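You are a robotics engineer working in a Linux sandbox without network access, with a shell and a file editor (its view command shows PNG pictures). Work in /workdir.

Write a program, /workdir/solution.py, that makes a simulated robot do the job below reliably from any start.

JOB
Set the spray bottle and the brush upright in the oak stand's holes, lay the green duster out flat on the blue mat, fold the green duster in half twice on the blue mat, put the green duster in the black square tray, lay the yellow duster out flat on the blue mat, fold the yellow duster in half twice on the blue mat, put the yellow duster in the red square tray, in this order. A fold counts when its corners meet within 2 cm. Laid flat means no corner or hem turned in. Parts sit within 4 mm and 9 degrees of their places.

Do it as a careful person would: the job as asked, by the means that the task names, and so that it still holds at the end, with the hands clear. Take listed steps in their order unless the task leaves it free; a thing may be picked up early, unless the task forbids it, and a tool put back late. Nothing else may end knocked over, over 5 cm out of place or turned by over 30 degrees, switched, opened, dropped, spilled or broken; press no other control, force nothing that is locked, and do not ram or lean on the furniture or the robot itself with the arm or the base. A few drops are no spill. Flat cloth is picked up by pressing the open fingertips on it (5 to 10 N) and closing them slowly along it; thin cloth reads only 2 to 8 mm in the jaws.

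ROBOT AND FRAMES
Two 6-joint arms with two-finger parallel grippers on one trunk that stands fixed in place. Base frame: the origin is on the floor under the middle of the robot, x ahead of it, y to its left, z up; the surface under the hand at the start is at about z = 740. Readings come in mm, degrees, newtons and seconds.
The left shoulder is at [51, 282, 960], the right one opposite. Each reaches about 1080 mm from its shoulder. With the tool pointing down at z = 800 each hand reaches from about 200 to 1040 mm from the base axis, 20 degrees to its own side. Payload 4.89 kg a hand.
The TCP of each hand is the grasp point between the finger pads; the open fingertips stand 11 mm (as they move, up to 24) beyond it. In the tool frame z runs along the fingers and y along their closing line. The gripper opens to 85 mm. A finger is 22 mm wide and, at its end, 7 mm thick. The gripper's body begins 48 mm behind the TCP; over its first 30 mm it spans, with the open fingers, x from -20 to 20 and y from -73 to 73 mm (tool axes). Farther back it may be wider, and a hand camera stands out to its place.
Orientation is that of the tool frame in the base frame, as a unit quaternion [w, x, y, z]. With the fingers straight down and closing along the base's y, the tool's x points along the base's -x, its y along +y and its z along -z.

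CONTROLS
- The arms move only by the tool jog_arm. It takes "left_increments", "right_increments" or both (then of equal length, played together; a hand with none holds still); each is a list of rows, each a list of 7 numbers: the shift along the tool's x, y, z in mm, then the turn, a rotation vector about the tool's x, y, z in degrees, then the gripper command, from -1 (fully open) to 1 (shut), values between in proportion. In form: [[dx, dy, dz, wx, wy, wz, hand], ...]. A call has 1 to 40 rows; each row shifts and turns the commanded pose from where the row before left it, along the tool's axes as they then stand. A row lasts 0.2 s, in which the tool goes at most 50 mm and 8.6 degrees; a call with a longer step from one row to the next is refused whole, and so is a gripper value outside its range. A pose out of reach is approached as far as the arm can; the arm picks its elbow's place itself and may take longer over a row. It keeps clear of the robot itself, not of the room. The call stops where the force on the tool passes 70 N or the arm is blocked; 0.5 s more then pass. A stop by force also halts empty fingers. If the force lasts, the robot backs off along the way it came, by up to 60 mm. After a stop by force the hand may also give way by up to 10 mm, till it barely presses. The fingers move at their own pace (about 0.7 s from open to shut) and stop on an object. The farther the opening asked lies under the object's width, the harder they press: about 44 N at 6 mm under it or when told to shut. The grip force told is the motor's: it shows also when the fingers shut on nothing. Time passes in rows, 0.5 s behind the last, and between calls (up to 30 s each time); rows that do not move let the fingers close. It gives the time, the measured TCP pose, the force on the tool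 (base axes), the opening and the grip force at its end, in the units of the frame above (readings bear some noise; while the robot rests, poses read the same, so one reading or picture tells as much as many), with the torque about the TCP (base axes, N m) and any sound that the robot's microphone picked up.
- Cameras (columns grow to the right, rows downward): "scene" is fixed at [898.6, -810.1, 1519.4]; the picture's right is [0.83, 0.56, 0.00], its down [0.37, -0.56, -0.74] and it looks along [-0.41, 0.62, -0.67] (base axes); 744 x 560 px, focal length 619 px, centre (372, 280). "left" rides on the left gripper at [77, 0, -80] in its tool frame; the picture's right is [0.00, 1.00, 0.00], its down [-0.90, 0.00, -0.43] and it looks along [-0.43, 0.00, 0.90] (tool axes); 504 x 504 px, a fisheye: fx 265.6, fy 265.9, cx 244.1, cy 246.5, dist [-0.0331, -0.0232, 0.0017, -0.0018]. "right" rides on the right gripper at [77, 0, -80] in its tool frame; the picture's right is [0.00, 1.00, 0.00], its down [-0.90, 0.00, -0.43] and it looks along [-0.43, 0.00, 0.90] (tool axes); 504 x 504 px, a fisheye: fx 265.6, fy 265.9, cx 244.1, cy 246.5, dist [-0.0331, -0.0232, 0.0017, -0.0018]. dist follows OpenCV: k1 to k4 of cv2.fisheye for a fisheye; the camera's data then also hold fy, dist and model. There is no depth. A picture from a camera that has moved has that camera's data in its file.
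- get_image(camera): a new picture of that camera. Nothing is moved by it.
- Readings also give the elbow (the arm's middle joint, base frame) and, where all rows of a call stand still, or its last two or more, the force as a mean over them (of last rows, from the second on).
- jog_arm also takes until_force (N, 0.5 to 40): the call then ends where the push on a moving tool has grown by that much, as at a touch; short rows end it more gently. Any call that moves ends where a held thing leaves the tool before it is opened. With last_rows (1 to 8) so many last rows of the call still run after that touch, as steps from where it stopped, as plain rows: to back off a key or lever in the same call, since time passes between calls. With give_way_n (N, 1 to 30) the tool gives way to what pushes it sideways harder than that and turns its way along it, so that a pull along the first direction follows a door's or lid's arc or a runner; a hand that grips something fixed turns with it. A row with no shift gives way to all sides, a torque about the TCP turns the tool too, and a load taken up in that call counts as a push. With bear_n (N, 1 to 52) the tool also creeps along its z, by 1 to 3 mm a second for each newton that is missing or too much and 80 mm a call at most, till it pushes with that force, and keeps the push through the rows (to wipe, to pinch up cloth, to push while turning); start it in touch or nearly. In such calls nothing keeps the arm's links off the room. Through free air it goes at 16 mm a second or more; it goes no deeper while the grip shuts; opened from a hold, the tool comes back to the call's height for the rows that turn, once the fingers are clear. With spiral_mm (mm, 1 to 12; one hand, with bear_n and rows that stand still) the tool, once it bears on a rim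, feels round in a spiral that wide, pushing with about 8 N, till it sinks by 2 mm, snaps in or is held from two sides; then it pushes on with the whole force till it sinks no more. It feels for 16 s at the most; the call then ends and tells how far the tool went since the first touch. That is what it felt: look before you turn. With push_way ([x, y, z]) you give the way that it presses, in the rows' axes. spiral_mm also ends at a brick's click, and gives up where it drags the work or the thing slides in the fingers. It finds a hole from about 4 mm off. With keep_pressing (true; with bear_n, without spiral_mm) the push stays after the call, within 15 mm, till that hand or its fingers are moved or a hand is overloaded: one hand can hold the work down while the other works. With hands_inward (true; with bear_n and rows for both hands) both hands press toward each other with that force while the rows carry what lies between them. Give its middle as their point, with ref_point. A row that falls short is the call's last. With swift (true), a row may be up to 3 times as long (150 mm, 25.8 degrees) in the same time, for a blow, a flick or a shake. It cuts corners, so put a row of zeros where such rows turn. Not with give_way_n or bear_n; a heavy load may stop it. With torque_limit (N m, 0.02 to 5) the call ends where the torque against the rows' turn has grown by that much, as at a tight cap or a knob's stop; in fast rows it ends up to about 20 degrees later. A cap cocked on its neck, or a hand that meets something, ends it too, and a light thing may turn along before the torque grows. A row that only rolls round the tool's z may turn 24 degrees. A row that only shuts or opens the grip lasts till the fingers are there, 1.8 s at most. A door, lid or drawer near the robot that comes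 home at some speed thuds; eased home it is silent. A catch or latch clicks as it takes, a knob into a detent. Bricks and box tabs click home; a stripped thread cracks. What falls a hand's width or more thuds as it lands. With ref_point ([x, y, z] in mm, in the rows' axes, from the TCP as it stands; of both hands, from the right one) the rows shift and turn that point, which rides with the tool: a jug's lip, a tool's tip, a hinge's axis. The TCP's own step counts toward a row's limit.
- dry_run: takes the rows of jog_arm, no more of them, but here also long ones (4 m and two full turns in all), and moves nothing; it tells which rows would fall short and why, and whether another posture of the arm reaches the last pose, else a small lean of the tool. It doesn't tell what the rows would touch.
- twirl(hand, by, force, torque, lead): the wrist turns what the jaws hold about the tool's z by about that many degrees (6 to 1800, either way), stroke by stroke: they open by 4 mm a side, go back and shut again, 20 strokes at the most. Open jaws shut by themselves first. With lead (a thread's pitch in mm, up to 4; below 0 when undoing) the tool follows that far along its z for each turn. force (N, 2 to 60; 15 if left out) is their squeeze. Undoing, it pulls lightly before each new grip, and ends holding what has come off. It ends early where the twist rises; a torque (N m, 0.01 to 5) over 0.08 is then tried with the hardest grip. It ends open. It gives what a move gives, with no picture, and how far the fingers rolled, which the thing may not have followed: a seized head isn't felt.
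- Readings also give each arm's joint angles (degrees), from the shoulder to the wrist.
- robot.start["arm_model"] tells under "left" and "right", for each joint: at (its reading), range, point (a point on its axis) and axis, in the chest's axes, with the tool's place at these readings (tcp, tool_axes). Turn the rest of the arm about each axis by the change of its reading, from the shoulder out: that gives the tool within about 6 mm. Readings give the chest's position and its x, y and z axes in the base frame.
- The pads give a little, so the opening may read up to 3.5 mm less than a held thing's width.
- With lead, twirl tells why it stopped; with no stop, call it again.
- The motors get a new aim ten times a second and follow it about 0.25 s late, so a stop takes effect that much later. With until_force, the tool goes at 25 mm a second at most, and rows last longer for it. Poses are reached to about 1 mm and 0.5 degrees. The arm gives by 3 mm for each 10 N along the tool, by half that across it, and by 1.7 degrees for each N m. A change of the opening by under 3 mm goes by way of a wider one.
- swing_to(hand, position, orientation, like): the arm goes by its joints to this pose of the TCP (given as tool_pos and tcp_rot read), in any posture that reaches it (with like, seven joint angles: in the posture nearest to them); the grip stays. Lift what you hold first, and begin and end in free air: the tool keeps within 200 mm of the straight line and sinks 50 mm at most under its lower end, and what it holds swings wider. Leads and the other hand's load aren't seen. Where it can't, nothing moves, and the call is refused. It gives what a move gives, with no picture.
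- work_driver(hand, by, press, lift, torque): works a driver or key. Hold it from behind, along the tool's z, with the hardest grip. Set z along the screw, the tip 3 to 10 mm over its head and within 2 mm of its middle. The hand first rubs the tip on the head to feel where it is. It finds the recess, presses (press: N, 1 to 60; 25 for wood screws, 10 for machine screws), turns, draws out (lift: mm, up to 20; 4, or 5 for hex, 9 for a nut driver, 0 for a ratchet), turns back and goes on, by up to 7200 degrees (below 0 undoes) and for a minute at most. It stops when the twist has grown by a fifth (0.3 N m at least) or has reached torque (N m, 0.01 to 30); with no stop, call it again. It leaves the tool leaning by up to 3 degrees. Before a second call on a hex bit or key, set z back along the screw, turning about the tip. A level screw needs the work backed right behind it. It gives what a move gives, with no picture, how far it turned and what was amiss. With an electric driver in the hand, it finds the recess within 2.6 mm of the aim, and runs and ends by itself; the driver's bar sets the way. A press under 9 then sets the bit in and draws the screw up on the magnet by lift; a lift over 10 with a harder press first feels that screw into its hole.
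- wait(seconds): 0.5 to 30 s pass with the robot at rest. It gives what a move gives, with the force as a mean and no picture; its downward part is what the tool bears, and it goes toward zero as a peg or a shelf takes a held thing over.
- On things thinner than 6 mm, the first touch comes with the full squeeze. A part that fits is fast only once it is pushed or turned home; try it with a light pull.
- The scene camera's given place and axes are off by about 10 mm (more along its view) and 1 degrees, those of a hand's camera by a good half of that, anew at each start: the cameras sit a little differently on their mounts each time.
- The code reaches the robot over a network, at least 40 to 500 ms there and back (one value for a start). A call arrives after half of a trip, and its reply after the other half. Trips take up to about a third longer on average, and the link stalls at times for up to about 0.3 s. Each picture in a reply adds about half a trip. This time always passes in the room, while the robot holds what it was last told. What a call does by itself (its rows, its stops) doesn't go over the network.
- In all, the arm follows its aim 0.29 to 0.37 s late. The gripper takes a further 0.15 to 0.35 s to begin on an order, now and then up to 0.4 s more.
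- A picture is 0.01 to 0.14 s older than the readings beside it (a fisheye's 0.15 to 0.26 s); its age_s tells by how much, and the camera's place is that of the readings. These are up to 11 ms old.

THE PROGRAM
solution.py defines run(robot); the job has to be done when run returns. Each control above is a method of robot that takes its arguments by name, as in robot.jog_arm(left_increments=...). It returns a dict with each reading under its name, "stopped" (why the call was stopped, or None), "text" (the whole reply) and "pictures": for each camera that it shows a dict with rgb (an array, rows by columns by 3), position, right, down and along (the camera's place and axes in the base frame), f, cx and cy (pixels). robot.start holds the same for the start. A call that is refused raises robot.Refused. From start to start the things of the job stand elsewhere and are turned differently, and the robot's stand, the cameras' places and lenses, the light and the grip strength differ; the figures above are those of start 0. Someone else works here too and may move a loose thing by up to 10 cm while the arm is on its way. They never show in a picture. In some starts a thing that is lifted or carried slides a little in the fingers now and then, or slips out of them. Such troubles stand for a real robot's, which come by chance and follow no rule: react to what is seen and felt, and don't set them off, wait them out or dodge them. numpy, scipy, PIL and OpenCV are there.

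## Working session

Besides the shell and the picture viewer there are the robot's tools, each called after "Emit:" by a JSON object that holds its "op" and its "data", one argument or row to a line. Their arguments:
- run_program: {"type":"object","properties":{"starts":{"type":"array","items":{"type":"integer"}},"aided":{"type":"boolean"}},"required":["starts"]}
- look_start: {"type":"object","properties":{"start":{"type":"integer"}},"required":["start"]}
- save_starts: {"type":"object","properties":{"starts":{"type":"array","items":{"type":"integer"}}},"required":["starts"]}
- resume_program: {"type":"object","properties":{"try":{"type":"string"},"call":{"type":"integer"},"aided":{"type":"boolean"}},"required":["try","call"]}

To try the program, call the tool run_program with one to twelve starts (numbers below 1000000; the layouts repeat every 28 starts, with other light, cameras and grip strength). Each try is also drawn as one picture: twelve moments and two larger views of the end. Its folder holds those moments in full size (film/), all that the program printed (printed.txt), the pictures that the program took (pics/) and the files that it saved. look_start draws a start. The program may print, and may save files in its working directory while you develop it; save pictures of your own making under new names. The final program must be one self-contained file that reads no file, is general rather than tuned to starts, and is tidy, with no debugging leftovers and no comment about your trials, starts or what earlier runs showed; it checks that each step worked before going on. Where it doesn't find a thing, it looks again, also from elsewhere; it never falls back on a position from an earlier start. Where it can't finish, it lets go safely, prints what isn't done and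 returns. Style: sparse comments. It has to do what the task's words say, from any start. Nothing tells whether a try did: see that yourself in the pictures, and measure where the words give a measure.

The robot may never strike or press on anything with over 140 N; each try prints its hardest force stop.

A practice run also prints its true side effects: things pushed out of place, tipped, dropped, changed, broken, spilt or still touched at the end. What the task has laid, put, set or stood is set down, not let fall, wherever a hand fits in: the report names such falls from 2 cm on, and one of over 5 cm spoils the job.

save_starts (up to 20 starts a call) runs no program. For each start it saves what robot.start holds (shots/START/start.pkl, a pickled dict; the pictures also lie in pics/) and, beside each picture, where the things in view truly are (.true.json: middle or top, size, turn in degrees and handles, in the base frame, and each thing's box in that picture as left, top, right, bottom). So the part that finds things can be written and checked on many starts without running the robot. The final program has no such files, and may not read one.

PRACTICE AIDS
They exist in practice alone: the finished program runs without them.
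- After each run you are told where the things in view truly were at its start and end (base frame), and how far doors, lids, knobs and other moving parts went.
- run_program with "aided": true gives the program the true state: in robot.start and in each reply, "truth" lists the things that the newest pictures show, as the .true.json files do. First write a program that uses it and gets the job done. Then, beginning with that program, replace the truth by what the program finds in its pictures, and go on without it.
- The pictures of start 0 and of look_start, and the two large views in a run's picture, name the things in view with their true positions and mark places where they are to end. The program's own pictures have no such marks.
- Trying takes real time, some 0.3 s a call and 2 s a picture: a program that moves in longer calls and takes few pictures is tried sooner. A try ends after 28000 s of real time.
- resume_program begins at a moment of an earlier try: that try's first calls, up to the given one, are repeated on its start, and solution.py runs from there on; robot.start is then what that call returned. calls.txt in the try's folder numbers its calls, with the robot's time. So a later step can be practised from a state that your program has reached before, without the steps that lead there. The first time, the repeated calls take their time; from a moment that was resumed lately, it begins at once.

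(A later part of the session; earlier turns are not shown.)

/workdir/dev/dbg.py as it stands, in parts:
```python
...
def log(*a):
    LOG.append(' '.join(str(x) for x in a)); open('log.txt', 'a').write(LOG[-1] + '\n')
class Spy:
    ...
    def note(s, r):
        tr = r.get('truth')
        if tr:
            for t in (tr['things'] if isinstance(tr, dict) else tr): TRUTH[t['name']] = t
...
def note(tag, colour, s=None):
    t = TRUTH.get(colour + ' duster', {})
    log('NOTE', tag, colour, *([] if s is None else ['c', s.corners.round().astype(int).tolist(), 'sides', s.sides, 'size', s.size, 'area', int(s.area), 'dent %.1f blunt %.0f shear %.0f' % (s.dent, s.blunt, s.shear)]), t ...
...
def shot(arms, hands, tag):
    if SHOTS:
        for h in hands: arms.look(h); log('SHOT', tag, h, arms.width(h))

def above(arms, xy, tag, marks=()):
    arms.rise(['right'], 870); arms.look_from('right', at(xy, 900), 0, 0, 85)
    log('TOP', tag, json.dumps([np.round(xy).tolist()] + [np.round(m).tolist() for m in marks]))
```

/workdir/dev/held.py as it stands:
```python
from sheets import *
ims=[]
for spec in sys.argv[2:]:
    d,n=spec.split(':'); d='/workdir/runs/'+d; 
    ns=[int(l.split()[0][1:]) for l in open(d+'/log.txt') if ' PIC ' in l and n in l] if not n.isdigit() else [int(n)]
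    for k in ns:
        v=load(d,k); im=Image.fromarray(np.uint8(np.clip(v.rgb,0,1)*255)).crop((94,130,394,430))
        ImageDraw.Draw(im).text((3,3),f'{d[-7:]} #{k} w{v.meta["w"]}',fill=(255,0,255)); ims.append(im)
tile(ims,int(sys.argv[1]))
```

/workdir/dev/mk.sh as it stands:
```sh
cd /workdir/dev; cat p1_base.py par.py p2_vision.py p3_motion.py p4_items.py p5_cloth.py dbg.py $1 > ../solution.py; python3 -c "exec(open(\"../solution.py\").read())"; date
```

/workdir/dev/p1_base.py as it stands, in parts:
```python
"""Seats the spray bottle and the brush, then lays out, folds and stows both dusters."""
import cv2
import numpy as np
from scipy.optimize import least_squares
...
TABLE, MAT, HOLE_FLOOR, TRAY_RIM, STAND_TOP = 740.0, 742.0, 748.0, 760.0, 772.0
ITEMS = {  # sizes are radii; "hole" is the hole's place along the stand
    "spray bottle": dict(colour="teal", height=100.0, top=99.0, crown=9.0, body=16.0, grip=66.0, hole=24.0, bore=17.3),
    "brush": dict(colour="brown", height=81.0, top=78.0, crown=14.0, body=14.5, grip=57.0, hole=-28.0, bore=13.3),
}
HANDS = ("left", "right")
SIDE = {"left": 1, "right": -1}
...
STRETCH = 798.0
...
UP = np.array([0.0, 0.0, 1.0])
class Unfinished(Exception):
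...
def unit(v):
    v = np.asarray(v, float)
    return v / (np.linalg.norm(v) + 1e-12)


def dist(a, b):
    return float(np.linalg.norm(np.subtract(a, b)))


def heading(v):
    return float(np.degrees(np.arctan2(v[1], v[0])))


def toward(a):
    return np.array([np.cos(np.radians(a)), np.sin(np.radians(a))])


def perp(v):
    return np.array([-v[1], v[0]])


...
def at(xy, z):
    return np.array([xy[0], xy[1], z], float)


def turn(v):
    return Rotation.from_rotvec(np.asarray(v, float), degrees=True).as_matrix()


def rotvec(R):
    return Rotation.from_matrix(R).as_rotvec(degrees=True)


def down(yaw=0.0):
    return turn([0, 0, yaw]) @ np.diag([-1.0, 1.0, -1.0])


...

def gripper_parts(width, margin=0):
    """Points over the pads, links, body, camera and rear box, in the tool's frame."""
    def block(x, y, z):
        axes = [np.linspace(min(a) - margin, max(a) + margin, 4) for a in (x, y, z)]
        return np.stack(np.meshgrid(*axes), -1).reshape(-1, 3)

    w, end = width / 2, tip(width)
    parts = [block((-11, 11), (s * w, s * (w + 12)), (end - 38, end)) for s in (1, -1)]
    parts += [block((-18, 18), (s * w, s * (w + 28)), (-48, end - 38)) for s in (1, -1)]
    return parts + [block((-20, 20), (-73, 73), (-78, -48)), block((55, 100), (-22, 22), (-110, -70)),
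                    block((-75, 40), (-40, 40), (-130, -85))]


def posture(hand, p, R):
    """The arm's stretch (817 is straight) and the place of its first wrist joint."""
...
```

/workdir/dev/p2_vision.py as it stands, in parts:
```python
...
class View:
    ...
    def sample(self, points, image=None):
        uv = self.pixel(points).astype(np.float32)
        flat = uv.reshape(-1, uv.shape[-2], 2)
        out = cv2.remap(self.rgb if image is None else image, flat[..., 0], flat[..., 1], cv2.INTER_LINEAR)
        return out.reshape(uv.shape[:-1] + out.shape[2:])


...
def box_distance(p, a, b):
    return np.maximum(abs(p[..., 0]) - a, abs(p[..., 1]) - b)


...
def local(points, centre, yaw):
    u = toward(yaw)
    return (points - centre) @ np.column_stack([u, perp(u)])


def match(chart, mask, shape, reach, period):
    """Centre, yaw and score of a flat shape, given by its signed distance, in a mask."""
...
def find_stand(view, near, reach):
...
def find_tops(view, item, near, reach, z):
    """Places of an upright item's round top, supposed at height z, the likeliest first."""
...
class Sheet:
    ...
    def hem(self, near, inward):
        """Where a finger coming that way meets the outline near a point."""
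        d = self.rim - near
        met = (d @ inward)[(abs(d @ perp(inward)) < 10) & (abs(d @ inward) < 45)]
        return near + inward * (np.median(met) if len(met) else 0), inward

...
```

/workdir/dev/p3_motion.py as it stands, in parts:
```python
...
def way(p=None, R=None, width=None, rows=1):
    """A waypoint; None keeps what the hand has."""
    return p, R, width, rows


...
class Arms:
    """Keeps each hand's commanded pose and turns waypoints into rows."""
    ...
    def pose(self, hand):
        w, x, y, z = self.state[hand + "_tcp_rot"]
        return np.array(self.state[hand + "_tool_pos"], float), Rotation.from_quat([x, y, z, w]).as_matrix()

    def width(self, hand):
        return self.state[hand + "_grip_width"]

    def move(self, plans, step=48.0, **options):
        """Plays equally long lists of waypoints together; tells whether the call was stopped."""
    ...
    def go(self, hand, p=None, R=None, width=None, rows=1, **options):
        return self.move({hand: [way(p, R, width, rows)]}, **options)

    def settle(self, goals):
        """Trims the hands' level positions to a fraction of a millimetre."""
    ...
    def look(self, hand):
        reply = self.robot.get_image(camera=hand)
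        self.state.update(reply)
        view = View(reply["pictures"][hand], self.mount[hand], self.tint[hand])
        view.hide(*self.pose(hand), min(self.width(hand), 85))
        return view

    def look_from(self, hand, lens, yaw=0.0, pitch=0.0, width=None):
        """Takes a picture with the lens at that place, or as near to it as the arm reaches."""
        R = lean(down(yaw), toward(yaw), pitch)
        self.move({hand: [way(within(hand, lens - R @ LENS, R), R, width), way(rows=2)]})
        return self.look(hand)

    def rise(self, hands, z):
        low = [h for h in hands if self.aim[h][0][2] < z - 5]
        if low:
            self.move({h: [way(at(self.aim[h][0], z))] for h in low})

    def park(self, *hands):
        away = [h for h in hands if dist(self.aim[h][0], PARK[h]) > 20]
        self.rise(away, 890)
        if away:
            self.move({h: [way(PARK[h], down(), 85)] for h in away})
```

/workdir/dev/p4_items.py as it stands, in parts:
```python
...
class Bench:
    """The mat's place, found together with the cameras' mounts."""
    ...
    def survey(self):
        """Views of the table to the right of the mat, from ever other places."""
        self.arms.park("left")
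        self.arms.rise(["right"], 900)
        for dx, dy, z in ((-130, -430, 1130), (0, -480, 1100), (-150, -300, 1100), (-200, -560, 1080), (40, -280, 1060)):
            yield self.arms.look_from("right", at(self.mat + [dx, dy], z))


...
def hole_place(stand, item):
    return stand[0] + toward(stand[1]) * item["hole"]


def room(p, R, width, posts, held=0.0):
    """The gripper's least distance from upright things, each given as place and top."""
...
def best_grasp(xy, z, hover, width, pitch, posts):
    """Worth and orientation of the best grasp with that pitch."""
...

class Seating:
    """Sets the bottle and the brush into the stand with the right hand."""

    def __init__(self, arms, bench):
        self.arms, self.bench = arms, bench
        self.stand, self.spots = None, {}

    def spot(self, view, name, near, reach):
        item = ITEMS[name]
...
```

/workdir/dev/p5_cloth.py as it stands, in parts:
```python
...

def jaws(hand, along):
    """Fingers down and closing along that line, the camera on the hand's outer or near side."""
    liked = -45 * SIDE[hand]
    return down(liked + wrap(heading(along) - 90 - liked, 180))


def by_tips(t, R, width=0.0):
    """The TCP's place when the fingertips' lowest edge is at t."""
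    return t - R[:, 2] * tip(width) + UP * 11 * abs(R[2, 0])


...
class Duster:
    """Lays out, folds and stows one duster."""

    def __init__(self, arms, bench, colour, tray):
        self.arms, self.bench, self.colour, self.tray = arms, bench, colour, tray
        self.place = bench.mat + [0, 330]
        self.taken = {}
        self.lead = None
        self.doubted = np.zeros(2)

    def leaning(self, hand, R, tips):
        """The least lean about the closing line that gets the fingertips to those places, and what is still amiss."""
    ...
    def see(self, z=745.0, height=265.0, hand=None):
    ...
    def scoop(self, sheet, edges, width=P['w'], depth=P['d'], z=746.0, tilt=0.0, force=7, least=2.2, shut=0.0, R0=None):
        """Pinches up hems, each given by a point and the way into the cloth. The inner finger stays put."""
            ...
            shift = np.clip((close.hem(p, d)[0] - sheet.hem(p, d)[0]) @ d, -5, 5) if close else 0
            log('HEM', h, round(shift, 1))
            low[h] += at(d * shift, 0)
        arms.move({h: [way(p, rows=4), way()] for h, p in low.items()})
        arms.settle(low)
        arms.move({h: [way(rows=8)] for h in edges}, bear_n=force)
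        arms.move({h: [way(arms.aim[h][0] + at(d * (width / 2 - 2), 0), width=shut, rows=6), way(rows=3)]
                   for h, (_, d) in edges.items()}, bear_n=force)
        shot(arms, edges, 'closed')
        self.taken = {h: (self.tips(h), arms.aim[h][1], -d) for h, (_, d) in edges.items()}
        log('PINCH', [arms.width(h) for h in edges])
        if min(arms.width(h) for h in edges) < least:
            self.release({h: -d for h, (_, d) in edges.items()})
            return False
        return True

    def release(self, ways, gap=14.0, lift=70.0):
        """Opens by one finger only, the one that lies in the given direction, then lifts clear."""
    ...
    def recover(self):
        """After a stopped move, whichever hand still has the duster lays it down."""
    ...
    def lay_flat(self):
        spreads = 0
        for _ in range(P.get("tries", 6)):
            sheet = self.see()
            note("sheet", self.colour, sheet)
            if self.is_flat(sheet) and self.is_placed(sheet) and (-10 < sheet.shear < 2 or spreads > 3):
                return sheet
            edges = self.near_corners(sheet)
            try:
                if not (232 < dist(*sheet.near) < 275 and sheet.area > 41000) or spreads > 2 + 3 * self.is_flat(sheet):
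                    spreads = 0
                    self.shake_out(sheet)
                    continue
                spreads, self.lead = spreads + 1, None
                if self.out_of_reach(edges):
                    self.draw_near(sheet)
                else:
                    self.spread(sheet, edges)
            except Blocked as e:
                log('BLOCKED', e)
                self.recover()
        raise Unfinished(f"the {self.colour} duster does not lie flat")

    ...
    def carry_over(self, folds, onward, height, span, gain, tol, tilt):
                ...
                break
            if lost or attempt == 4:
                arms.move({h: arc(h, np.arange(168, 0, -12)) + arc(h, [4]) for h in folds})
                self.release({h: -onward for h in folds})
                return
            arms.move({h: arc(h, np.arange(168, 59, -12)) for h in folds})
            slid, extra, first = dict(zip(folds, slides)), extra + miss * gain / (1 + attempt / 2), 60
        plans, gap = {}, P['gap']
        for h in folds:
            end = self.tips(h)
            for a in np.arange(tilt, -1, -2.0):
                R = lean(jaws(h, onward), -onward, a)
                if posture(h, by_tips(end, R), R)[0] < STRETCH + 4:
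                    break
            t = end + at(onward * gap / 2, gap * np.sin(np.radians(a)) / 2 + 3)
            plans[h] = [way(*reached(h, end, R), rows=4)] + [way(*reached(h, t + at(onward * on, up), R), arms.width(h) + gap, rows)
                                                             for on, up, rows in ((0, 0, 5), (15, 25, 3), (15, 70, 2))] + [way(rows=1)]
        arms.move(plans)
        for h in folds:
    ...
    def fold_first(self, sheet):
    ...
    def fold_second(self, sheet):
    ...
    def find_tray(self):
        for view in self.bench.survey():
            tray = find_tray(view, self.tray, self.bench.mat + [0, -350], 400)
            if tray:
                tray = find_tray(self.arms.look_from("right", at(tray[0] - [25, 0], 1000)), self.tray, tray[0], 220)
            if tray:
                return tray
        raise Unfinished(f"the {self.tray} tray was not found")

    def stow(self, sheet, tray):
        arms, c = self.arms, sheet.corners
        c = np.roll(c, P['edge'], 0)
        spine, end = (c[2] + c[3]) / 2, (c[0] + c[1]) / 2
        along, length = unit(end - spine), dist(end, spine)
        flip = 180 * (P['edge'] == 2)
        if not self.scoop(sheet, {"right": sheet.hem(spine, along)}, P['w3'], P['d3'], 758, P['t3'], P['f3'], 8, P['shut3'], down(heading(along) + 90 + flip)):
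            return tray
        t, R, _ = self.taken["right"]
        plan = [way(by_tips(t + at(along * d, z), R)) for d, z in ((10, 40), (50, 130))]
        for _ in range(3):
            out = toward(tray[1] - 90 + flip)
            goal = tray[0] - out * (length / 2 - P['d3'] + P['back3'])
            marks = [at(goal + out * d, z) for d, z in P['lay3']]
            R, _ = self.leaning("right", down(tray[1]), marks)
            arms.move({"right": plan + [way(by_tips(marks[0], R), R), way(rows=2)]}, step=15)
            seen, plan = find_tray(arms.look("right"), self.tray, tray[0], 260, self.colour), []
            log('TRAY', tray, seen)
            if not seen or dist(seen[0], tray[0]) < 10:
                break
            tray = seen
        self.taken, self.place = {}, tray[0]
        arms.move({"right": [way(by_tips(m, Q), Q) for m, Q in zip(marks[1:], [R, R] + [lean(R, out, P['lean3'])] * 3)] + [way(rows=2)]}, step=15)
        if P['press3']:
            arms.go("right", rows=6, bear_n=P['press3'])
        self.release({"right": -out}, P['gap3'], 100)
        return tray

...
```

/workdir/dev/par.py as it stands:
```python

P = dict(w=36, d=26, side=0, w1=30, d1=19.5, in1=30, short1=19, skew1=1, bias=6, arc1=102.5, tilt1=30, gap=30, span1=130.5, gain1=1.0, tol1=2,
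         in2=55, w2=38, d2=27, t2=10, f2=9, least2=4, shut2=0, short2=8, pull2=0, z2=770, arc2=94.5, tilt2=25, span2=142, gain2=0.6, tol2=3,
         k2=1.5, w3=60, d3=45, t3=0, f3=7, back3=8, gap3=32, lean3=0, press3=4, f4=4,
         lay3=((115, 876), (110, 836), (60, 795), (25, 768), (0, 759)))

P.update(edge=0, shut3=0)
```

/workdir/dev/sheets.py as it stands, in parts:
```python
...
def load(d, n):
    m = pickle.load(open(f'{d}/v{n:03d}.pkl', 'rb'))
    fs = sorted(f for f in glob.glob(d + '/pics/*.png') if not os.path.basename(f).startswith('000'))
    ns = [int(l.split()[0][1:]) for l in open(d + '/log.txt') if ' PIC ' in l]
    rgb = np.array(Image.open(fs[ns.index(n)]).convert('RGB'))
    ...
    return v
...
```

View /workdir/v/m.png

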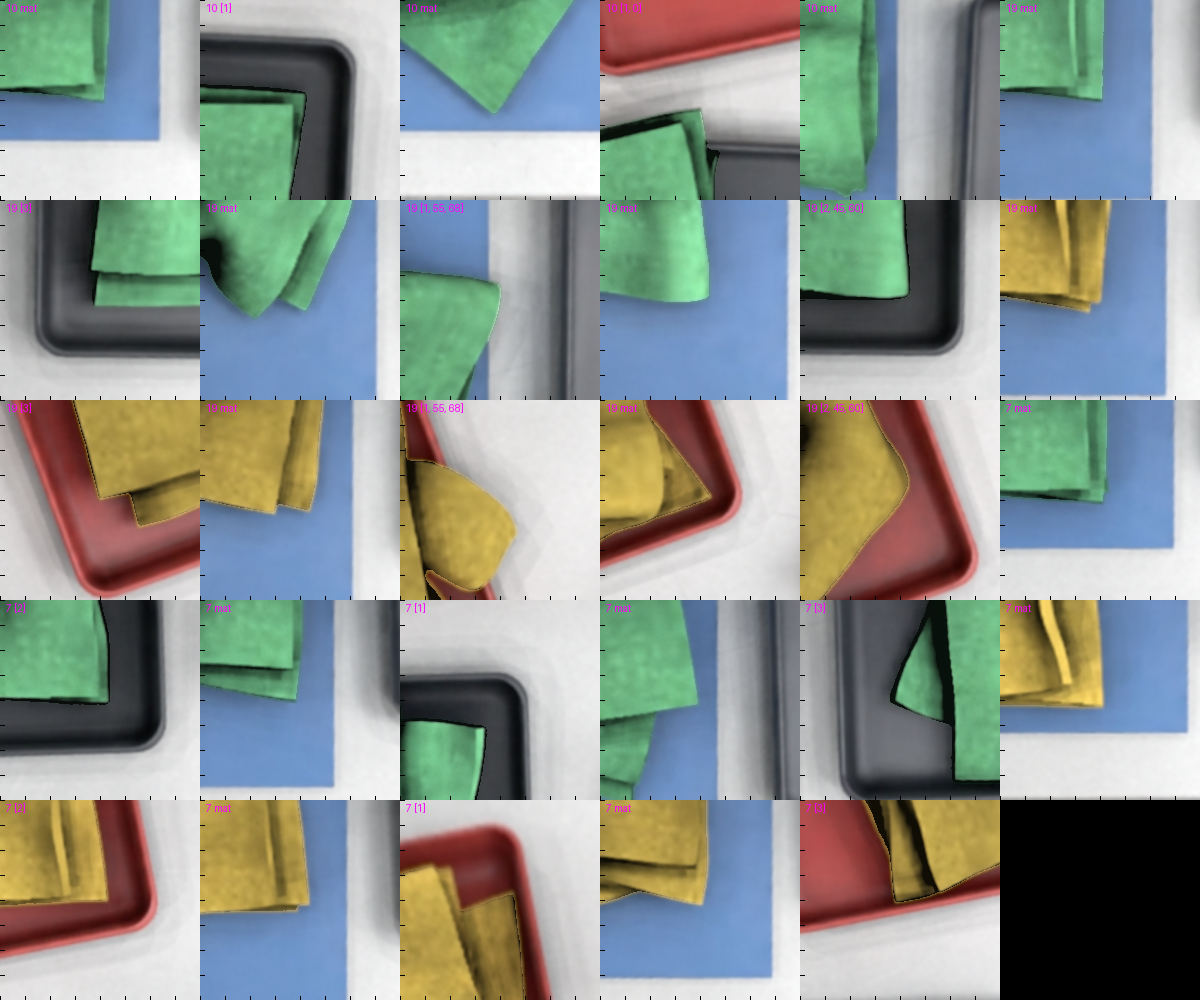

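```bash
cd /workdir/dev && python3 held.py 4 012_start4:insert 012_start11:insert 012_start5:insert 012_start6:insert
```

```text
(no output)
```

View /workdir/v/m.png

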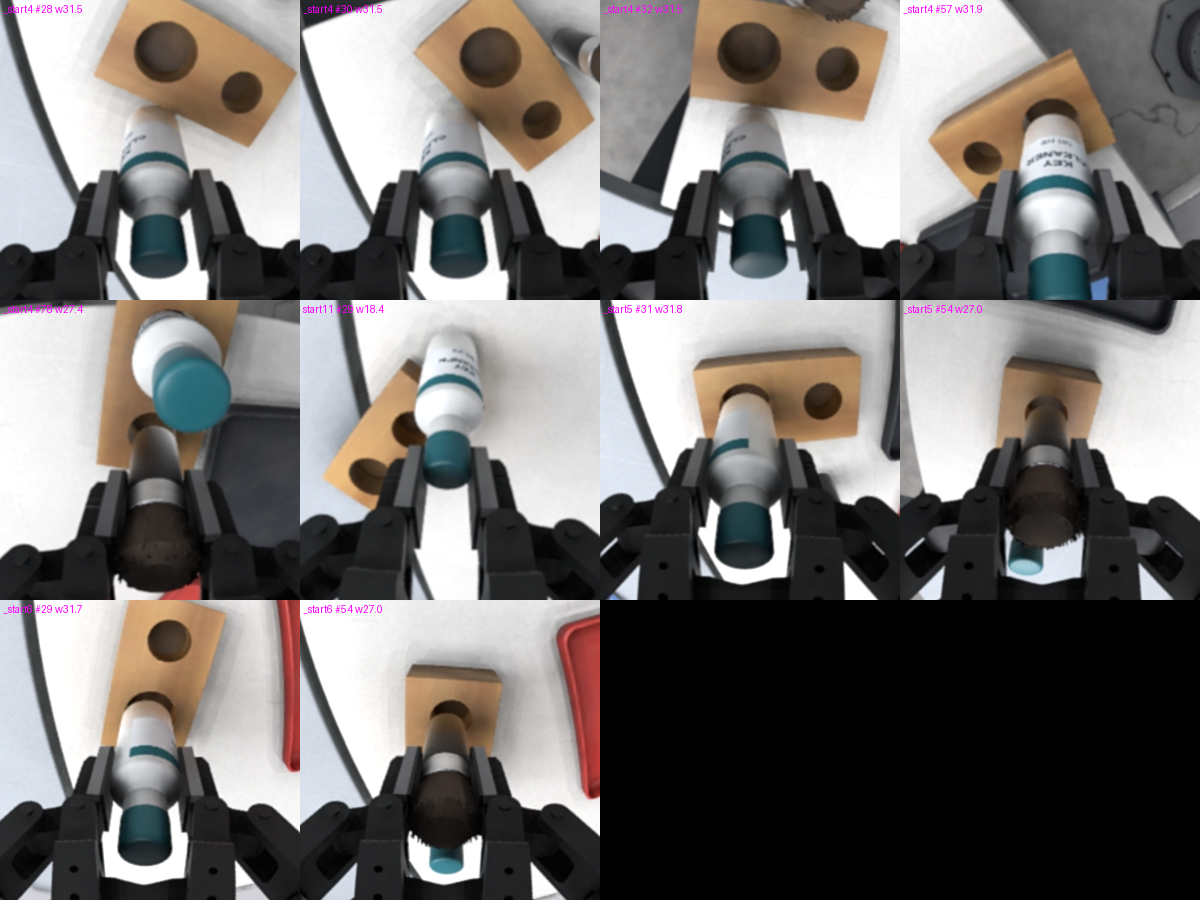

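```bash
cd /workdir/dev && cat > lay.py <<'E'
import json,glob,numpy as np
from PIL import Image,ImageDraw
exec(open('p1_base.py').read())
def things(i):
    T={}
    for f in glob.glob(f'/workdir/shots/{i}/**/*.true.json',recursive=True):
        j=json.load(open(f))
        for t in (j['things'] if isinstance(j,dict) else j): T[t['name']]=t
    return T
if __name__=='__main__':
  M=Image.new('RGB',(7*200,4*230),'white');D=ImageDraw.Draw(M)
  for i in range(28):
    T=things(i); m=np.array(T['blue mat']['top'][:2]); ox,oy=i%7*200,i//7*230
    px=lambda p:(ox+(m[1]-p[1]-170)*.42, oy+220-(p[0]-m[0]+230)*.42)
    def box(c,s,y,col):
        u=toward(y); D.polygon([px(np.array(c[:2])+u*a*s[0]/2+perp(u)*b*s[1]/2) for a,b in((1,1),(1,-1),(-1,-1),(-1,1))],outline=col)
    def circ(c,r,col):
        x,y=px(c); D.ellipse((x-r*.42,y-r*.42,x+r*.42,y+r*.42),outline=col,width=2)
    for n,col in(('duster tray black','black'),('duster tray red','red')):
        if n in T: box(T[n]['top'],(170,170),T[n]['yaw'],col)
    s=T['oak stand']; box(s['centre'],s['size'],s['yaw'],'orange')
    circ(np.array(s['centre'][:2])+toward(s['yaw'])*24,17,'cyan'); 
    circ(T['spray bottle']['centre'],16,'blue'); circ(T['dusting brush']['centre'],14,'brown')
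    D.line([px(m+[-203,-170]),px(m+[-203,-600]),px(m+[280,-600])],fill='gray')
    D.text((ox+3,oy+3),f"{i} mat {m.astype(int)} {T['blue mat']['size']}",fill='black')
  M.save('/workdir/v/m.png')
E
python3 lay.py
```

```text
(no output)
```

View /workdir/v/m.png

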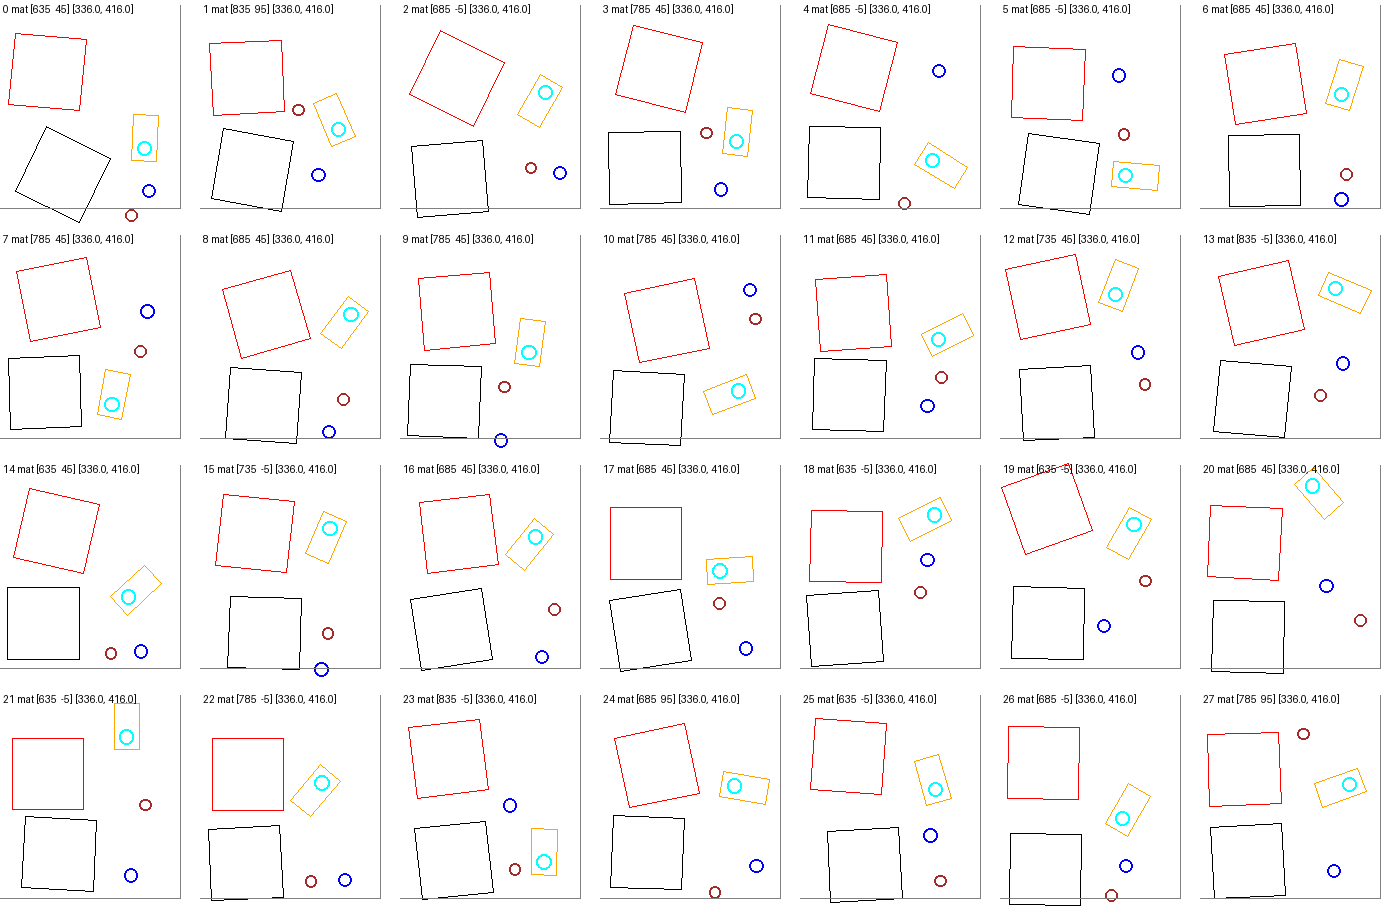

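```bash
cd /workdir/dev && cp p4_items.py old_p4.py && cp p5_cloth.py old3_p5.py && python3 - <<'E'
s = open('p4_items.py').read()
a = s.index('class Seating:')
new = '''class Hold:
    """Watches a gripped item: how far it has slid down, by its stripes between the fingers."""

    def __init__(self, arms, item):
        self.arms, self.item = arms, item
        self.width, self.slide = arms.width("right"), 0.0
        self.first = self.stripes(arms.look("right"), np.zeros(1))[0]

    def stripes(self, view, slides):
        p = self.arms.pose("right")[0]
        front = unit(view.pos[:2] - p[:2])
        heights = np.arange(self.item["height"] - 55, self.item["height"], 0.5) - self.item["grip"]
        lines = [p + at(front * 12 + perp(front) * s, 0) + (heights - slides[:, None])[..., None] * UP for s in (-2, 0, 2)]
        shades = np.log(view.sample(np.array(lines)).mean(0) + 0.05).reshape(len(slides), -1)
        shades -= shades.mean(1, keepdims=True)
        return shades / (np.linalg.norm(shades, axis=1, keepdims=True) + 1e-9)

    def check(self):
        view, slides = self.arms.look("right"), np.arange(-6.0, 55.0)
        likeness = self.stripes(view, slides) @ self.first
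        self.slide = slides[np.argmax(likeness)]
        log('HOLD', self.slide, round(float(likeness.max()), 2), self.arms.width("right"))  #D
        return view

    def lost(self):
        return self.arms.width("right") < 8

    def firm(self):
        return self.slide < 12 and abs(self.arms.width("right") - self.width) < 3

    def foot(self):
        return self.arms.pose("right")[0][2] - self.item["grip"] - self.slide


def leg(a, b, step):
    """Poses from one pose to another, at most a step apart."""
    (p, R), (q, Q) = a, b
    n = max(1, int(np.ceil(dist(p, q) / step)))
    return [(p + (q - p) * t, R @ turn(rotvec(R.T @ Q) * t)) for t in np.arange(1, n + 1) / n]


class Seating:
    """Sets the bottle and the brush into the stand with the right hand."""

    def __init__(self, arms, bench):
        self.arms, self.bench = arms, bench
        self.stand, self.spots, self.trays = None, {}, {}
        self.done = []

    def spot(self, view, name, near, reach):
        item = ITEMS[name]
        for c in find_tops(view, item, near, reach, TABLE + item["top"]):
            behind = view.pos[:2] + (c - view.pos[:2]) * (view.pos[2] - STAND_TOP) / (view.pos[2] - TABLE - item["top"])
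            if name == "brush" and min(dist(behind, hole_place(self.stand, i)) for i in ITEMS.values()) < 14:
                continue
            if self.off_stand(c) > 0:
                return c
        return None

    def off_stand(self, p):
        return box_distance(local(p[:2], *self.stand), 55, 30)

    def on_bare_table(self, p):
        gaps = [box_distance(local(p[:2], *tray), 85, 85) for tray in self.trays.values() if tray]
        return min(gaps + [self.off_stand(p)]) > 20

    def find(self, name):
        middle, names = self.bench.mat + [0, -400], [n for n in ITEMS if n not in self.done]
        self.stand, self.spots, self.trays = None, {}, {}
        for view in self.bench.survey():
            self.stand = self.stand or find_stand(view, middle, 380)
            self.trays = {c: self.trays.get(c) or find_tray(view, c, middle, 380) for c in TRAYS.values()}
            for n in names:
                if self.stand and self.spots.get(n) is None:
                    self.spots[n] = self.spot(view, n, middle, 380)
            if self.stand and all(self.spots[n] is not None for n in names):
                break
        if not self.stand or self.spots[name] is None:
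            raise Unfinished(f"the {name if self.stand else 'oak stand'} was not found")

    def posts(self, name):
        spots = {**self.spots, **{n: hole_place(self.stand, ITEMS[n]) for n in self.done}}
        return [(xy, HOLE_FLOOR + ITEMS[n]["height"]) for n, xy in spots.items() if n != name and xy is not None]

    def plan(self, name):
        item, posts = ITEMS[name], self.posts(name)
        z, best = TABLE + item["grip"], (-1e9,)
        for pitch in (0, 6, 12, 18, 24):
            pick = best_grasp(self.spots[name], z, TABLE + item["height"] + 36, 2 * item["body"] + 22, pitch, posts)
            put = best_grasp(hole_place(self.stand, item), z + 8, z + 48, 2 * item["body"] + 14, pitch, posts)
            best = max(best, (min(pick[0], put[0]) - pitch / 3, pick[1], pitch), key=lambda b: b[0])
        return best[1:]

    def pick(self, name):
        """Grasps the item; gives the pitch of the grasp."""
        arms, item = self.arms, ITEMS[name]
        opening, hover = 2 * item["body"] + 22, TABLE + item["height"] + 36
        view = arms.look_from("right", at(self.spots[name] - [20, 0], 985))
        for close in (False, True, True, True):
            seen = self.spot(view, name, self.spots[name], 130)
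            if seen is None:
                return None
            moved, self.spots[name] = dist(seen, self.spots[name]), seen
            if close and moved < 4:
                break
            R, pitch = self.plan(name)
            arms.move({"right": [way(at(seen, max(hover, 880)), R, opening), way(at(seen, hover)), way(rows=2)]})
            view = arms.look("right")
        else:
            return None
        goal = arms.aim["right"][0] * [1, 1, 0] + UP * (TABLE + item["grip"])
        if arms.go("right", goal, step=15, until_force=5):
            return None
        arms.settle({"right": (goal[:2] + seen) / 2})
        arms.move({"right": [way(width=2 * item["body"] - 2, rows=4), way(width=0), way(rows=1)]})
        return pitch if arms.width("right") > item["body"] else None

    def route(self, name, pitch):
        """Poses a short way apart: low over the table, so that nothing can fall far, then up beside the stand."""
        item, posts = ITEMS[name], self.posts(name)
        (p0, R0, _), hole = self.arms.aim["right"], hole_place(self.stand, item)
        low, hover, high = (z + item["grip"] for z in (TRAY_RIM + 5, STAND_TOP + 12, TABLE + 115))
        R = best_grasp(hole, HOLE_FLOOR + item["grip"], hover, 2 * item["body"] + 14, pitch, posts)[1]
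        corner = np.min([p0[:2], hole, self.bench.mat - [190, 560]], 0)

        def cost(marks):
            total = 0
            for a, b in zip(marks, marks[1:]):
                poses = leg(a, b, 18)
                for p, Q in poses:
                    foot = p[2] - item["grip"]
                    gap = min(room(p, Q, 32, posts, item["grip"]), max(self.off_stand(p) - 16, foot - STAND_TOP))
                    risk = 3 * max(12 - gap, 0) + 2 * max(posture("right", p, Q)[0] - STRETCH, 0) + max(0, *(corner - p[:2])) / 4
                    risk += (foot - TRAY_RIM) / 10 + 4 * (not self.on_bare_table(p))
                    total += (1 + risk) * dist(a[0], b[0]) / len(poses)
            return total

        ring = [hole + toward(a) * r for a in np.arange(0, 360, 30) + self.stand[1] for r in (60, 75, 95, 115)]
        ends = [[(at(s, low), R), (at(s, hover), R), (at(hole, hover), R)] for s in ring if 28 < self.off_stand(s) < 48]
        ends = sorted(ends, key=lambda e: cost(e) + dist(e[0][0], p0))[:4]
        vias = [xy + toward(a) * r for xy, _ in posts + [self.stand] for r in (65, 100) for a in range(0, 360, 30)]
        routes = [[(at(p0, high), R0), (at(hole, high), R), (at(hole, hover), R)]]
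        for end in ends:
            routes.append([(at(p0, low), R0)] + end)
            routes += [[(at(p0, low), R0), (at(v, low), leg((p0, R0), (p0 + UP * 2, R), 1.5)[0][1])] + end for v in vias]
        marks = min(([(p0, R0)] + r for r in routes if hover - p0[2] > 8 or r is routes[0]), key=cost)
        return [pose for a, b in zip(marks, marks[1:]) for pose in leg(a, b, 60 if b[0][2] == low else 35)]

    def set_down(self, hold):
        self.arms.go("right", self.arms.aim["right"][0] - UP * (hold.foot() - TABLE + 8), step=5, until_force=4)

    def carry(self, hold, poses):
        """Goes pose by pose, as much higher as the item has slid; a poorly held item is set down."""
        for p, R in poses:
            try:
                self.arms.move({"right": [way(p + UP * max(hold.slide, 0), R, rows=3), way(rows=1)]}, step=25)
            except Blocked as e:
                log('BLOCKED', e)  #D
                self.arms.go("right", rows=3)
            slide, view = hold.slide, hold.check()
            if hold.lost():
                return None
            if not hold.firm() and self.on_bare_table(self.arms.pose("right")[0]):
                return self.set_down(hold)
            if hold.slide > slide + 3:
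                self.arms.go("right", self.arms.aim["right"][0] + UP * (hold.slide - slide), rows=3)
                view = hold.check()
        return view

    def insert(self, name, pitch):
        arms, item = self.arms, ITEMS[name]
        hold, poses = Hold(arms, item), self.route(name, pitch)
        back = poses[::-1]
        for _ in range(4):
            view = self.carry(hold, poses)
            if view is None:
                return
            self.stand = find_stand(view, self.stand[0], 170) or self.stand
            hole, (p, R) = hole_place(self.stand, item), poses[-1]
            if dist(hole, p[:2]) > 8:
                R = best_grasp(hole, HOLE_FLOOR + item["grip"], p[2], 2 * item["body"] + 14, pitch, self.posts(name))[1]
                poses = leg(poses[-1], (at(hole, p[2]), R), 35)
                continue
            arms.settle({"right": hole})
            arms.go("right", arms.aim["right"][0] - UP * (hold.foot() - HOLE_FLOOR + 12), step=5, until_force=5)
            hold.check()
            if hold.foot() > HOLE_FLOOR + 6:
                arms.go("right", rows=4, bear_n=10, spiral_mm=6, push_way=(-UP @ R).tolist())
                hold.check()
            if hold.lost() or hold.foot() < STAND_TOP - 10:
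                return
            poses = [(at(hole, p[2]), R)]
        free = next(i for i, (p, _) in enumerate(back) if self.on_bare_table(p) or i == len(back) - 1)
        if self.carry(hold, back[:free + 1]):
            self.set_down(hold)

    def seated(self, name):
        arms, item = self.arms, ITEMS[name]
        view = arms.look_from("right", at(hole_place(self.stand, item) - [70, 0], 990))
        self.stand = find_stand(view, self.stand[0], 170) or self.stand
        hole = hole_place(self.stand, item)
        return any(dist(c, hole) < 4.5 for c in find_tops(view, item, hole, 50, HOLE_FLOOR + item["top"]))

    def seat(self, name):
        arms = self.arms
        for _ in range(6):
            self.find(name)
            pitch = self.pick(name)
            if pitch is not None:
                self.insert(name, pitch)
            arms.move({"right": [way(width=2 * ITEMS[name]["body"] + 14, rows=3), way(rows=2)]})
            arms.rise(["right"], 890)
            arms.go("right", width=85)
            if pitch is not None and self.seated(name):
                self.done.append(name)
                return
        raise Unfinished(f"the {name} did not go into its hole")


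'''
open('p4_items.py', 'w').write(s[:a] + new)
s = open('p1_base.py').read()
s = s.replace('HANDS = ("left", "right")', 'TRAYS = {"green": "black", "yellow": "red"}\nHANDS = ("left", "right")')
s = s.replace('import cv2\n', 'from functools import lru_cache\n\nimport cv2\n').replace('def gripper_parts(', '@lru_cache\ndef gripper_parts(')
open('p1_base.py', 'w').write(s)
s = open('p4_items.py').read()
s = s.replace("routes += [[(at(p0, low), R0), (at(v, low), leg((p0, R0), (p0 + UP * 2, R), 1.5)[0][1])] + end for v in vias]", "routes += [[(at(p0, low), R0), (at(v, low), R0 @ turn(rotvec(R0.T @ R) / 2))] + end for v in vias]")
s = s.replace("marks = min(([(p0, R0)] + r for r in routes if hover - p0[2] > 8 or r is routes[0]), key=cost)", "marks = min(([(p0, R0)] + r for r in routes), key=cost)")
open('p4_items.py', 'w').write(s)
E
cat > t_route.py <<'E'
import time
from lay import *
exec(''.join(open(f).read() for f in ('p2_vision.py','p3_motion.py','p4_items.py')))
class O: pass
M=Image.new('RGB',(7*200,4*230),'white');D=ImageDraw.Draw(M)
for i in range(28):
    T=things(i); m=np.array(T['blue mat']['top'][:2]); ox,oy=i%7*200,i//7*230
    px=lambda p:(ox+(m[1]-p[1]-190)*.42, oy+220-(p[0]-m[0]+230)*.42)
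    def box(c,s,y,col):
        u=toward(y); D.polygon([px(np.array(c[:2])+u*a*s[0]/2+perp(u)*b*s[1]/2) for a,b in((1,1),(1,-1),(-1,-1),(-1,1))],outline=col)
    def circ(c,r,col):
        x,y=px(c); D.ellipse((x-r*.42,y-r*.42,x+r*.42,y+r*.42),outline=col,width=2)
    arms=O(); b=O(); b.mat=m; S=Seating(arms,b)
    s=T['oak stand']; box(s['centre'],s['size'],s['yaw'],'orange'); S.stand=(np.array(s['centre'][:2]),s['yaw'])
    for n,col in(('duster tray black','black'),('duster tray red','red')):
        box(T[n]['top'],(170,170),T[n]['yaw'],col); S.trays[col]=(np.array(T[n]['top'][:2]),T[n]['yaw'])
    S.spots={'spray bottle':np.array(T['spray bottle']['centre'][:2]),'brush':np.array(T['dusting brush']['centre'][:2])}
    txt=f'{i} '
    for n,col in(('spray bottle','blue'),('brush','brown')):
        circ(S.spots[n],15,col); R,pitch=S.plan(n); p0=at(S.spots[n],TABLE+ITEMS[n]['grip']); arms.aim={'right':(p0,R,0)}
        t=time.time(); P_=S.route(n,pitch); t=time.time()-t
        D.line([px(p0)]+[px(p) for p,_ in P_],fill=col)
        for p,_ in P_: circ(p,3,col if p[2]-ITEMS[n]['grip']<770 else 'magenta')
        gap=min(room(p,Q,32,S.posts(n),ITEMS[n]['grip']) for a,c in zip([(p0,R)]+P_,P_) for p,Q in leg(a,c,8))
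        txt+=f"z{max(p[2] for p,_ in P_)-ITEMS[n]['grip']-740:.0f} g{gap:.0f} p{pitch} {t:.0f}s| "; S.done.append(n)
    D.text((ox+3,oy+3),txt,fill='black')
M.save('/workdir/v/m.png')
E
time python3 t_route.py
```

```text
real	3m58.438s
user	3m52.640s
sys	0m0.345s
```

View /workdir/v/m.png

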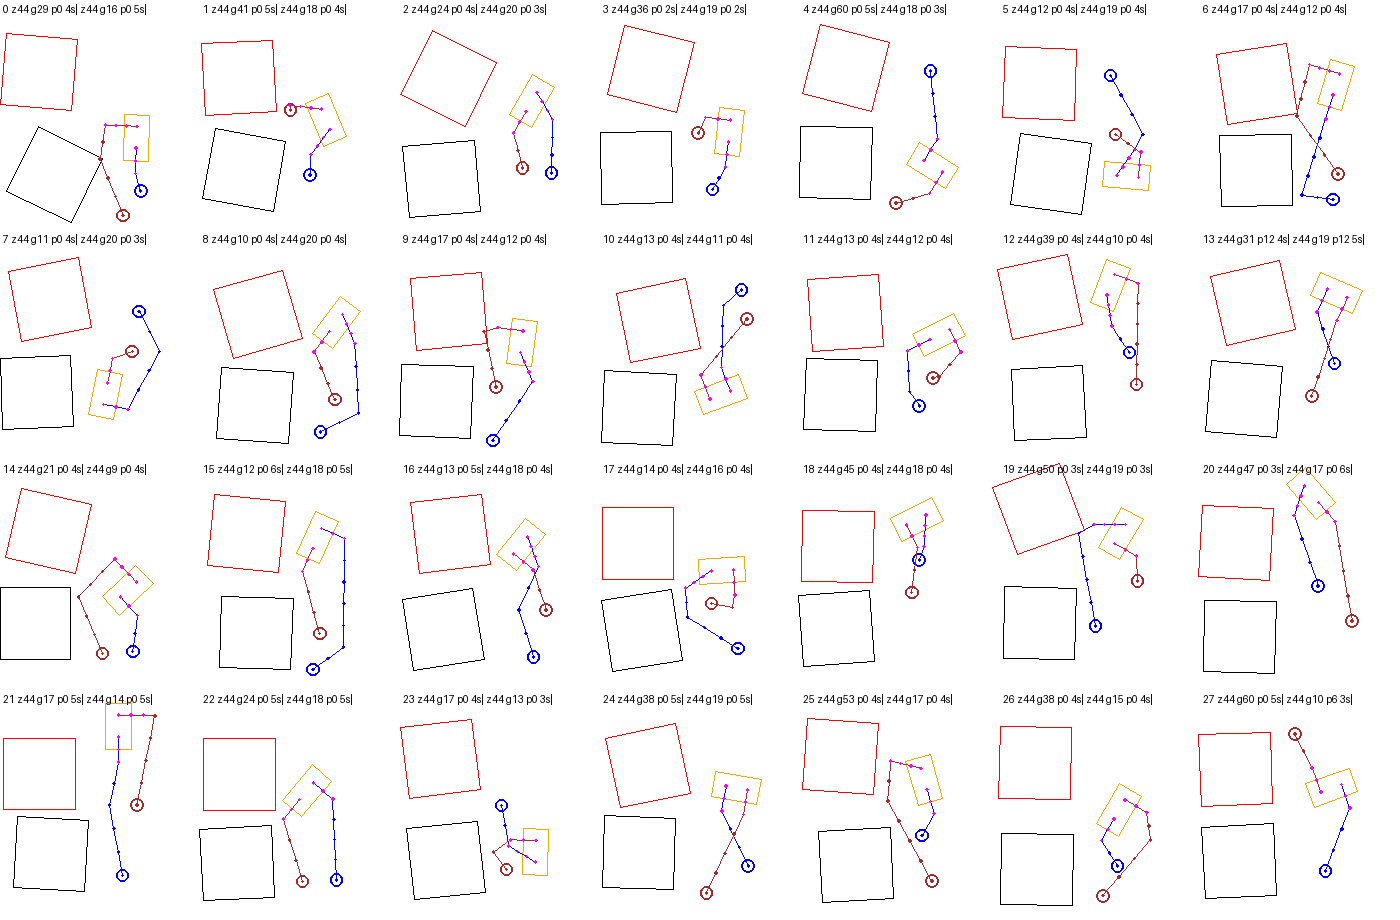

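```bash
cd /workdir/dev && python3 - <<'E'
import re
s = open('p5_cloth.py').read()
a = s.index('    def stow(self, sheet, tray):')
s = s[:a] + '''    def stow(self, sheet):
        """Lifts the packet by its spine and trails it into the tray, open end first."""
        arms, c, tray = self.arms, sheet.corners, self.home
        spine, end = (c[2] + c[3]) / 2, (c[0] + c[1]) / 2
        along, length = unit(end - spine), dist(end, spine)
        if not self.scoop(sheet, {"right": sheet.hem(spine, along)}, P['w3'], P['d3'], 758, P['t3'], P['f3'], 8, P['shut3'], down(heading(along) + 90)):
            return
        t, R, _ = self.taken["right"]
        plan = [way(by_tips(t + at(along * d, z), R)) for d, z in ((10, 40), (50, 130))]
        for _ in range(3):
            out = toward(tray[1] - 90)
            goal = tray[0] - out * (length / 2 - P['d3'] + P['back3'])
            marks = [at(goal + out * d, z) for d, z in P['lay3']]
            R, _ = self.leaning("right", down(tray[1]), marks)
            arms.move({"right": plan + [way(by_tips(marks[0], R), R), way(rows=2)]}, step=15)
            seen, plan = find_tray(arms.look("right"), self.tray, tray[0], 260, self.colour), []
            log('TRAY', tray, seen)  #D
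            if not seen or dist(seen[0], tray[0]) < 10:
                break
            tray = seen
        self.taken, self.place, self.home = {}, tray[0], tray
        arms.move({"right": [way(by_tips(m, R)) for m in marks[1:]] + [way(rows=2)]}, step=15)
        if P['press3']:
            arms.go("right", rows=6, bear_n=P['press3'])
        self.release({"right": -out}, P['gap3'], 100)

    # the whole course

    def is_folded(self, sheet, folds):
        ends, edges = sheet.sides[::2], sheet.sides[1::2]
        if folds == 1:
            return 110 < ends.min() and ends.max() < 139 and edges.min() > 244 and 31000 < sheet.area < 35000
        return 110 < sheet.sides.min() and sheet.sides.max() < 148 and 15000 < sheet.area < 18700

    def is_stowed(self, sheet):
        return box_distance(local(sheet.rim, *self.home), 85, 85).max() < 2

    def finish(self):
        """Looks after every step, and goes on from the state that the duster is really in."""
        folds, sheet = 0, None
        for _ in range(14):
            try:
                if folds == 0:
                    self.fold_first(self.lay_flat())
                elif folds == 1:
                    self.fold_second(sheet)
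                else:
                    self.stow(sheet)
            except Blocked as e:
                log('BLOCKED', e)  #D
                self.recover()
            stowing = folds == 2
            if folds == 1:
                self.find_tray()
            for folds in {0: (1, 0), 1: (2, 1, 0), 2: (2, 0)}[folds]:
                if folds:
                    sheet = self.see(*VIEWS[folds])
                    note('stow' if stowing else f'fold{folds}', self.colour, sheet)  #D
                    if self.is_folded(sheet, folds):
                        break
            if folds == 2: above(self.arms, sheet.corners[0], self.colour[0] + (' tray' if stowing else ' mat'))  #D
            if stowing and folds == 2 and self.is_stowed(sheet):
                return
        raise Unfinished(f"the {self.colour} duster did not get folded and stowed")


'''
s = s.replace('''            if tray:
                return tray
        raise Unfinished(f"the {self.tray} tray was not found")''', '''            if tray:
                self.home = tray
                return
        raise Unfinished(f"the {self.tray} tray was not found")''')
s = s.replace("        self.lead = None\n        self.doubted", "        self.lead = self.home = None\n        self.doubted")
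s = s.replace('def __init__(self, arms, bench, colour, tray):\n        self.arms, self.bench, self.colour, self.tray = arms, bench, colour, tray', 'def __init__(self, arms, bench, colour):\n        self.arms, self.bench, self.colour, self.tray = arms, bench, colour, TRAYS[colour]')
s = s.replace('''        for h in folds:
            arms.look(h); log('SHOT', 'out2', h)
''', '')
s = s.replace("        shot(arms, edges, 'closed')\n", "")
s = s.replace('P.get("tries", 6)', 'P.get("tries", 20)')
s = s.replace('def jaws(', '''VIEWS = {1: (750, 240), 2: (758, 195, "right")}  # by folds: the cloth's level, the lens over it, the hand


def jaws(''', 1)
s = '\n'.join(l + '  #D' if re.match(r'\s*(log|note)\(', l) and not l.endswith('#D') else l for l in s.split('\n'))
open('p5_cloth.py', 'w').write(s)

open('p6_run.py', 'w').write('''# ----------------------------------------------------------------- the job

def withdraw(arms):
    """Sets down whatever a hand still holds, and takes both hands clear."""
    for hand in HANDS:
        try:
            if arms.aim[hand][2] + 1.5 < arms.width(hand):
                arms.go(hand, at(arms.aim[hand][0], TABLE + 26), step=5, until_force=4)
                arms.go(hand, width=min(arms.width(hand) + 20, 85), rows=4)
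            arms.park(hand)
        except (Blocked, arms.robot.Refused) as trouble:
            print(f"The {hand} hand could not be taken clear: {trouble}")


def run(robot):
    robot = Spy(robot); setup(robot)  #D
    arms = Arms(robot)
    to_do = [f"set the {name} in the stand" for name in ITEMS]
    to_do += [f"lay out and fold the {colour} duster and put it in the {tray} tray" for colour, tray in TRAYS.items()]
    try:
        bench = Bench(arms)
        seating = Seating(arms, bench)
        for name in ITEMS:
            if P.get('skip'): break  #D
            seating.seat(name)
            to_do.pop(0)
        for colour in TRAYS:
            if P.get('items'): break  #D
            Duster(arms, bench, colour).finish()
            to_do.pop(0)
    except (Unfinished, Blocked, robot.Refused) as trouble:
        log('FAIL', trouble)  #D
        print(f"Stopped: {trouble}. Not done: {'; '.join(to_do)}.")
    withdraw(arms)
''')
E
cat > mk.sh <<'E'
cd /workdir/dev; cat p1_base.py par.py p2_vision.py p3_motion.py p4_items.py p5_cloth.py p6_run.py dbg.py $1 > ../solution.py; python3 -c "exec(open(\"../solution.py\").read())"; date
E
cat > m_it.py <<'E'

def setup(robot): P.update(items=1)
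E
cat > m_all.py <<'E'

def setup(robot): pass
E
sh mk.sh m_it.py
```

```text
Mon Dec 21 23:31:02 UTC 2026
```

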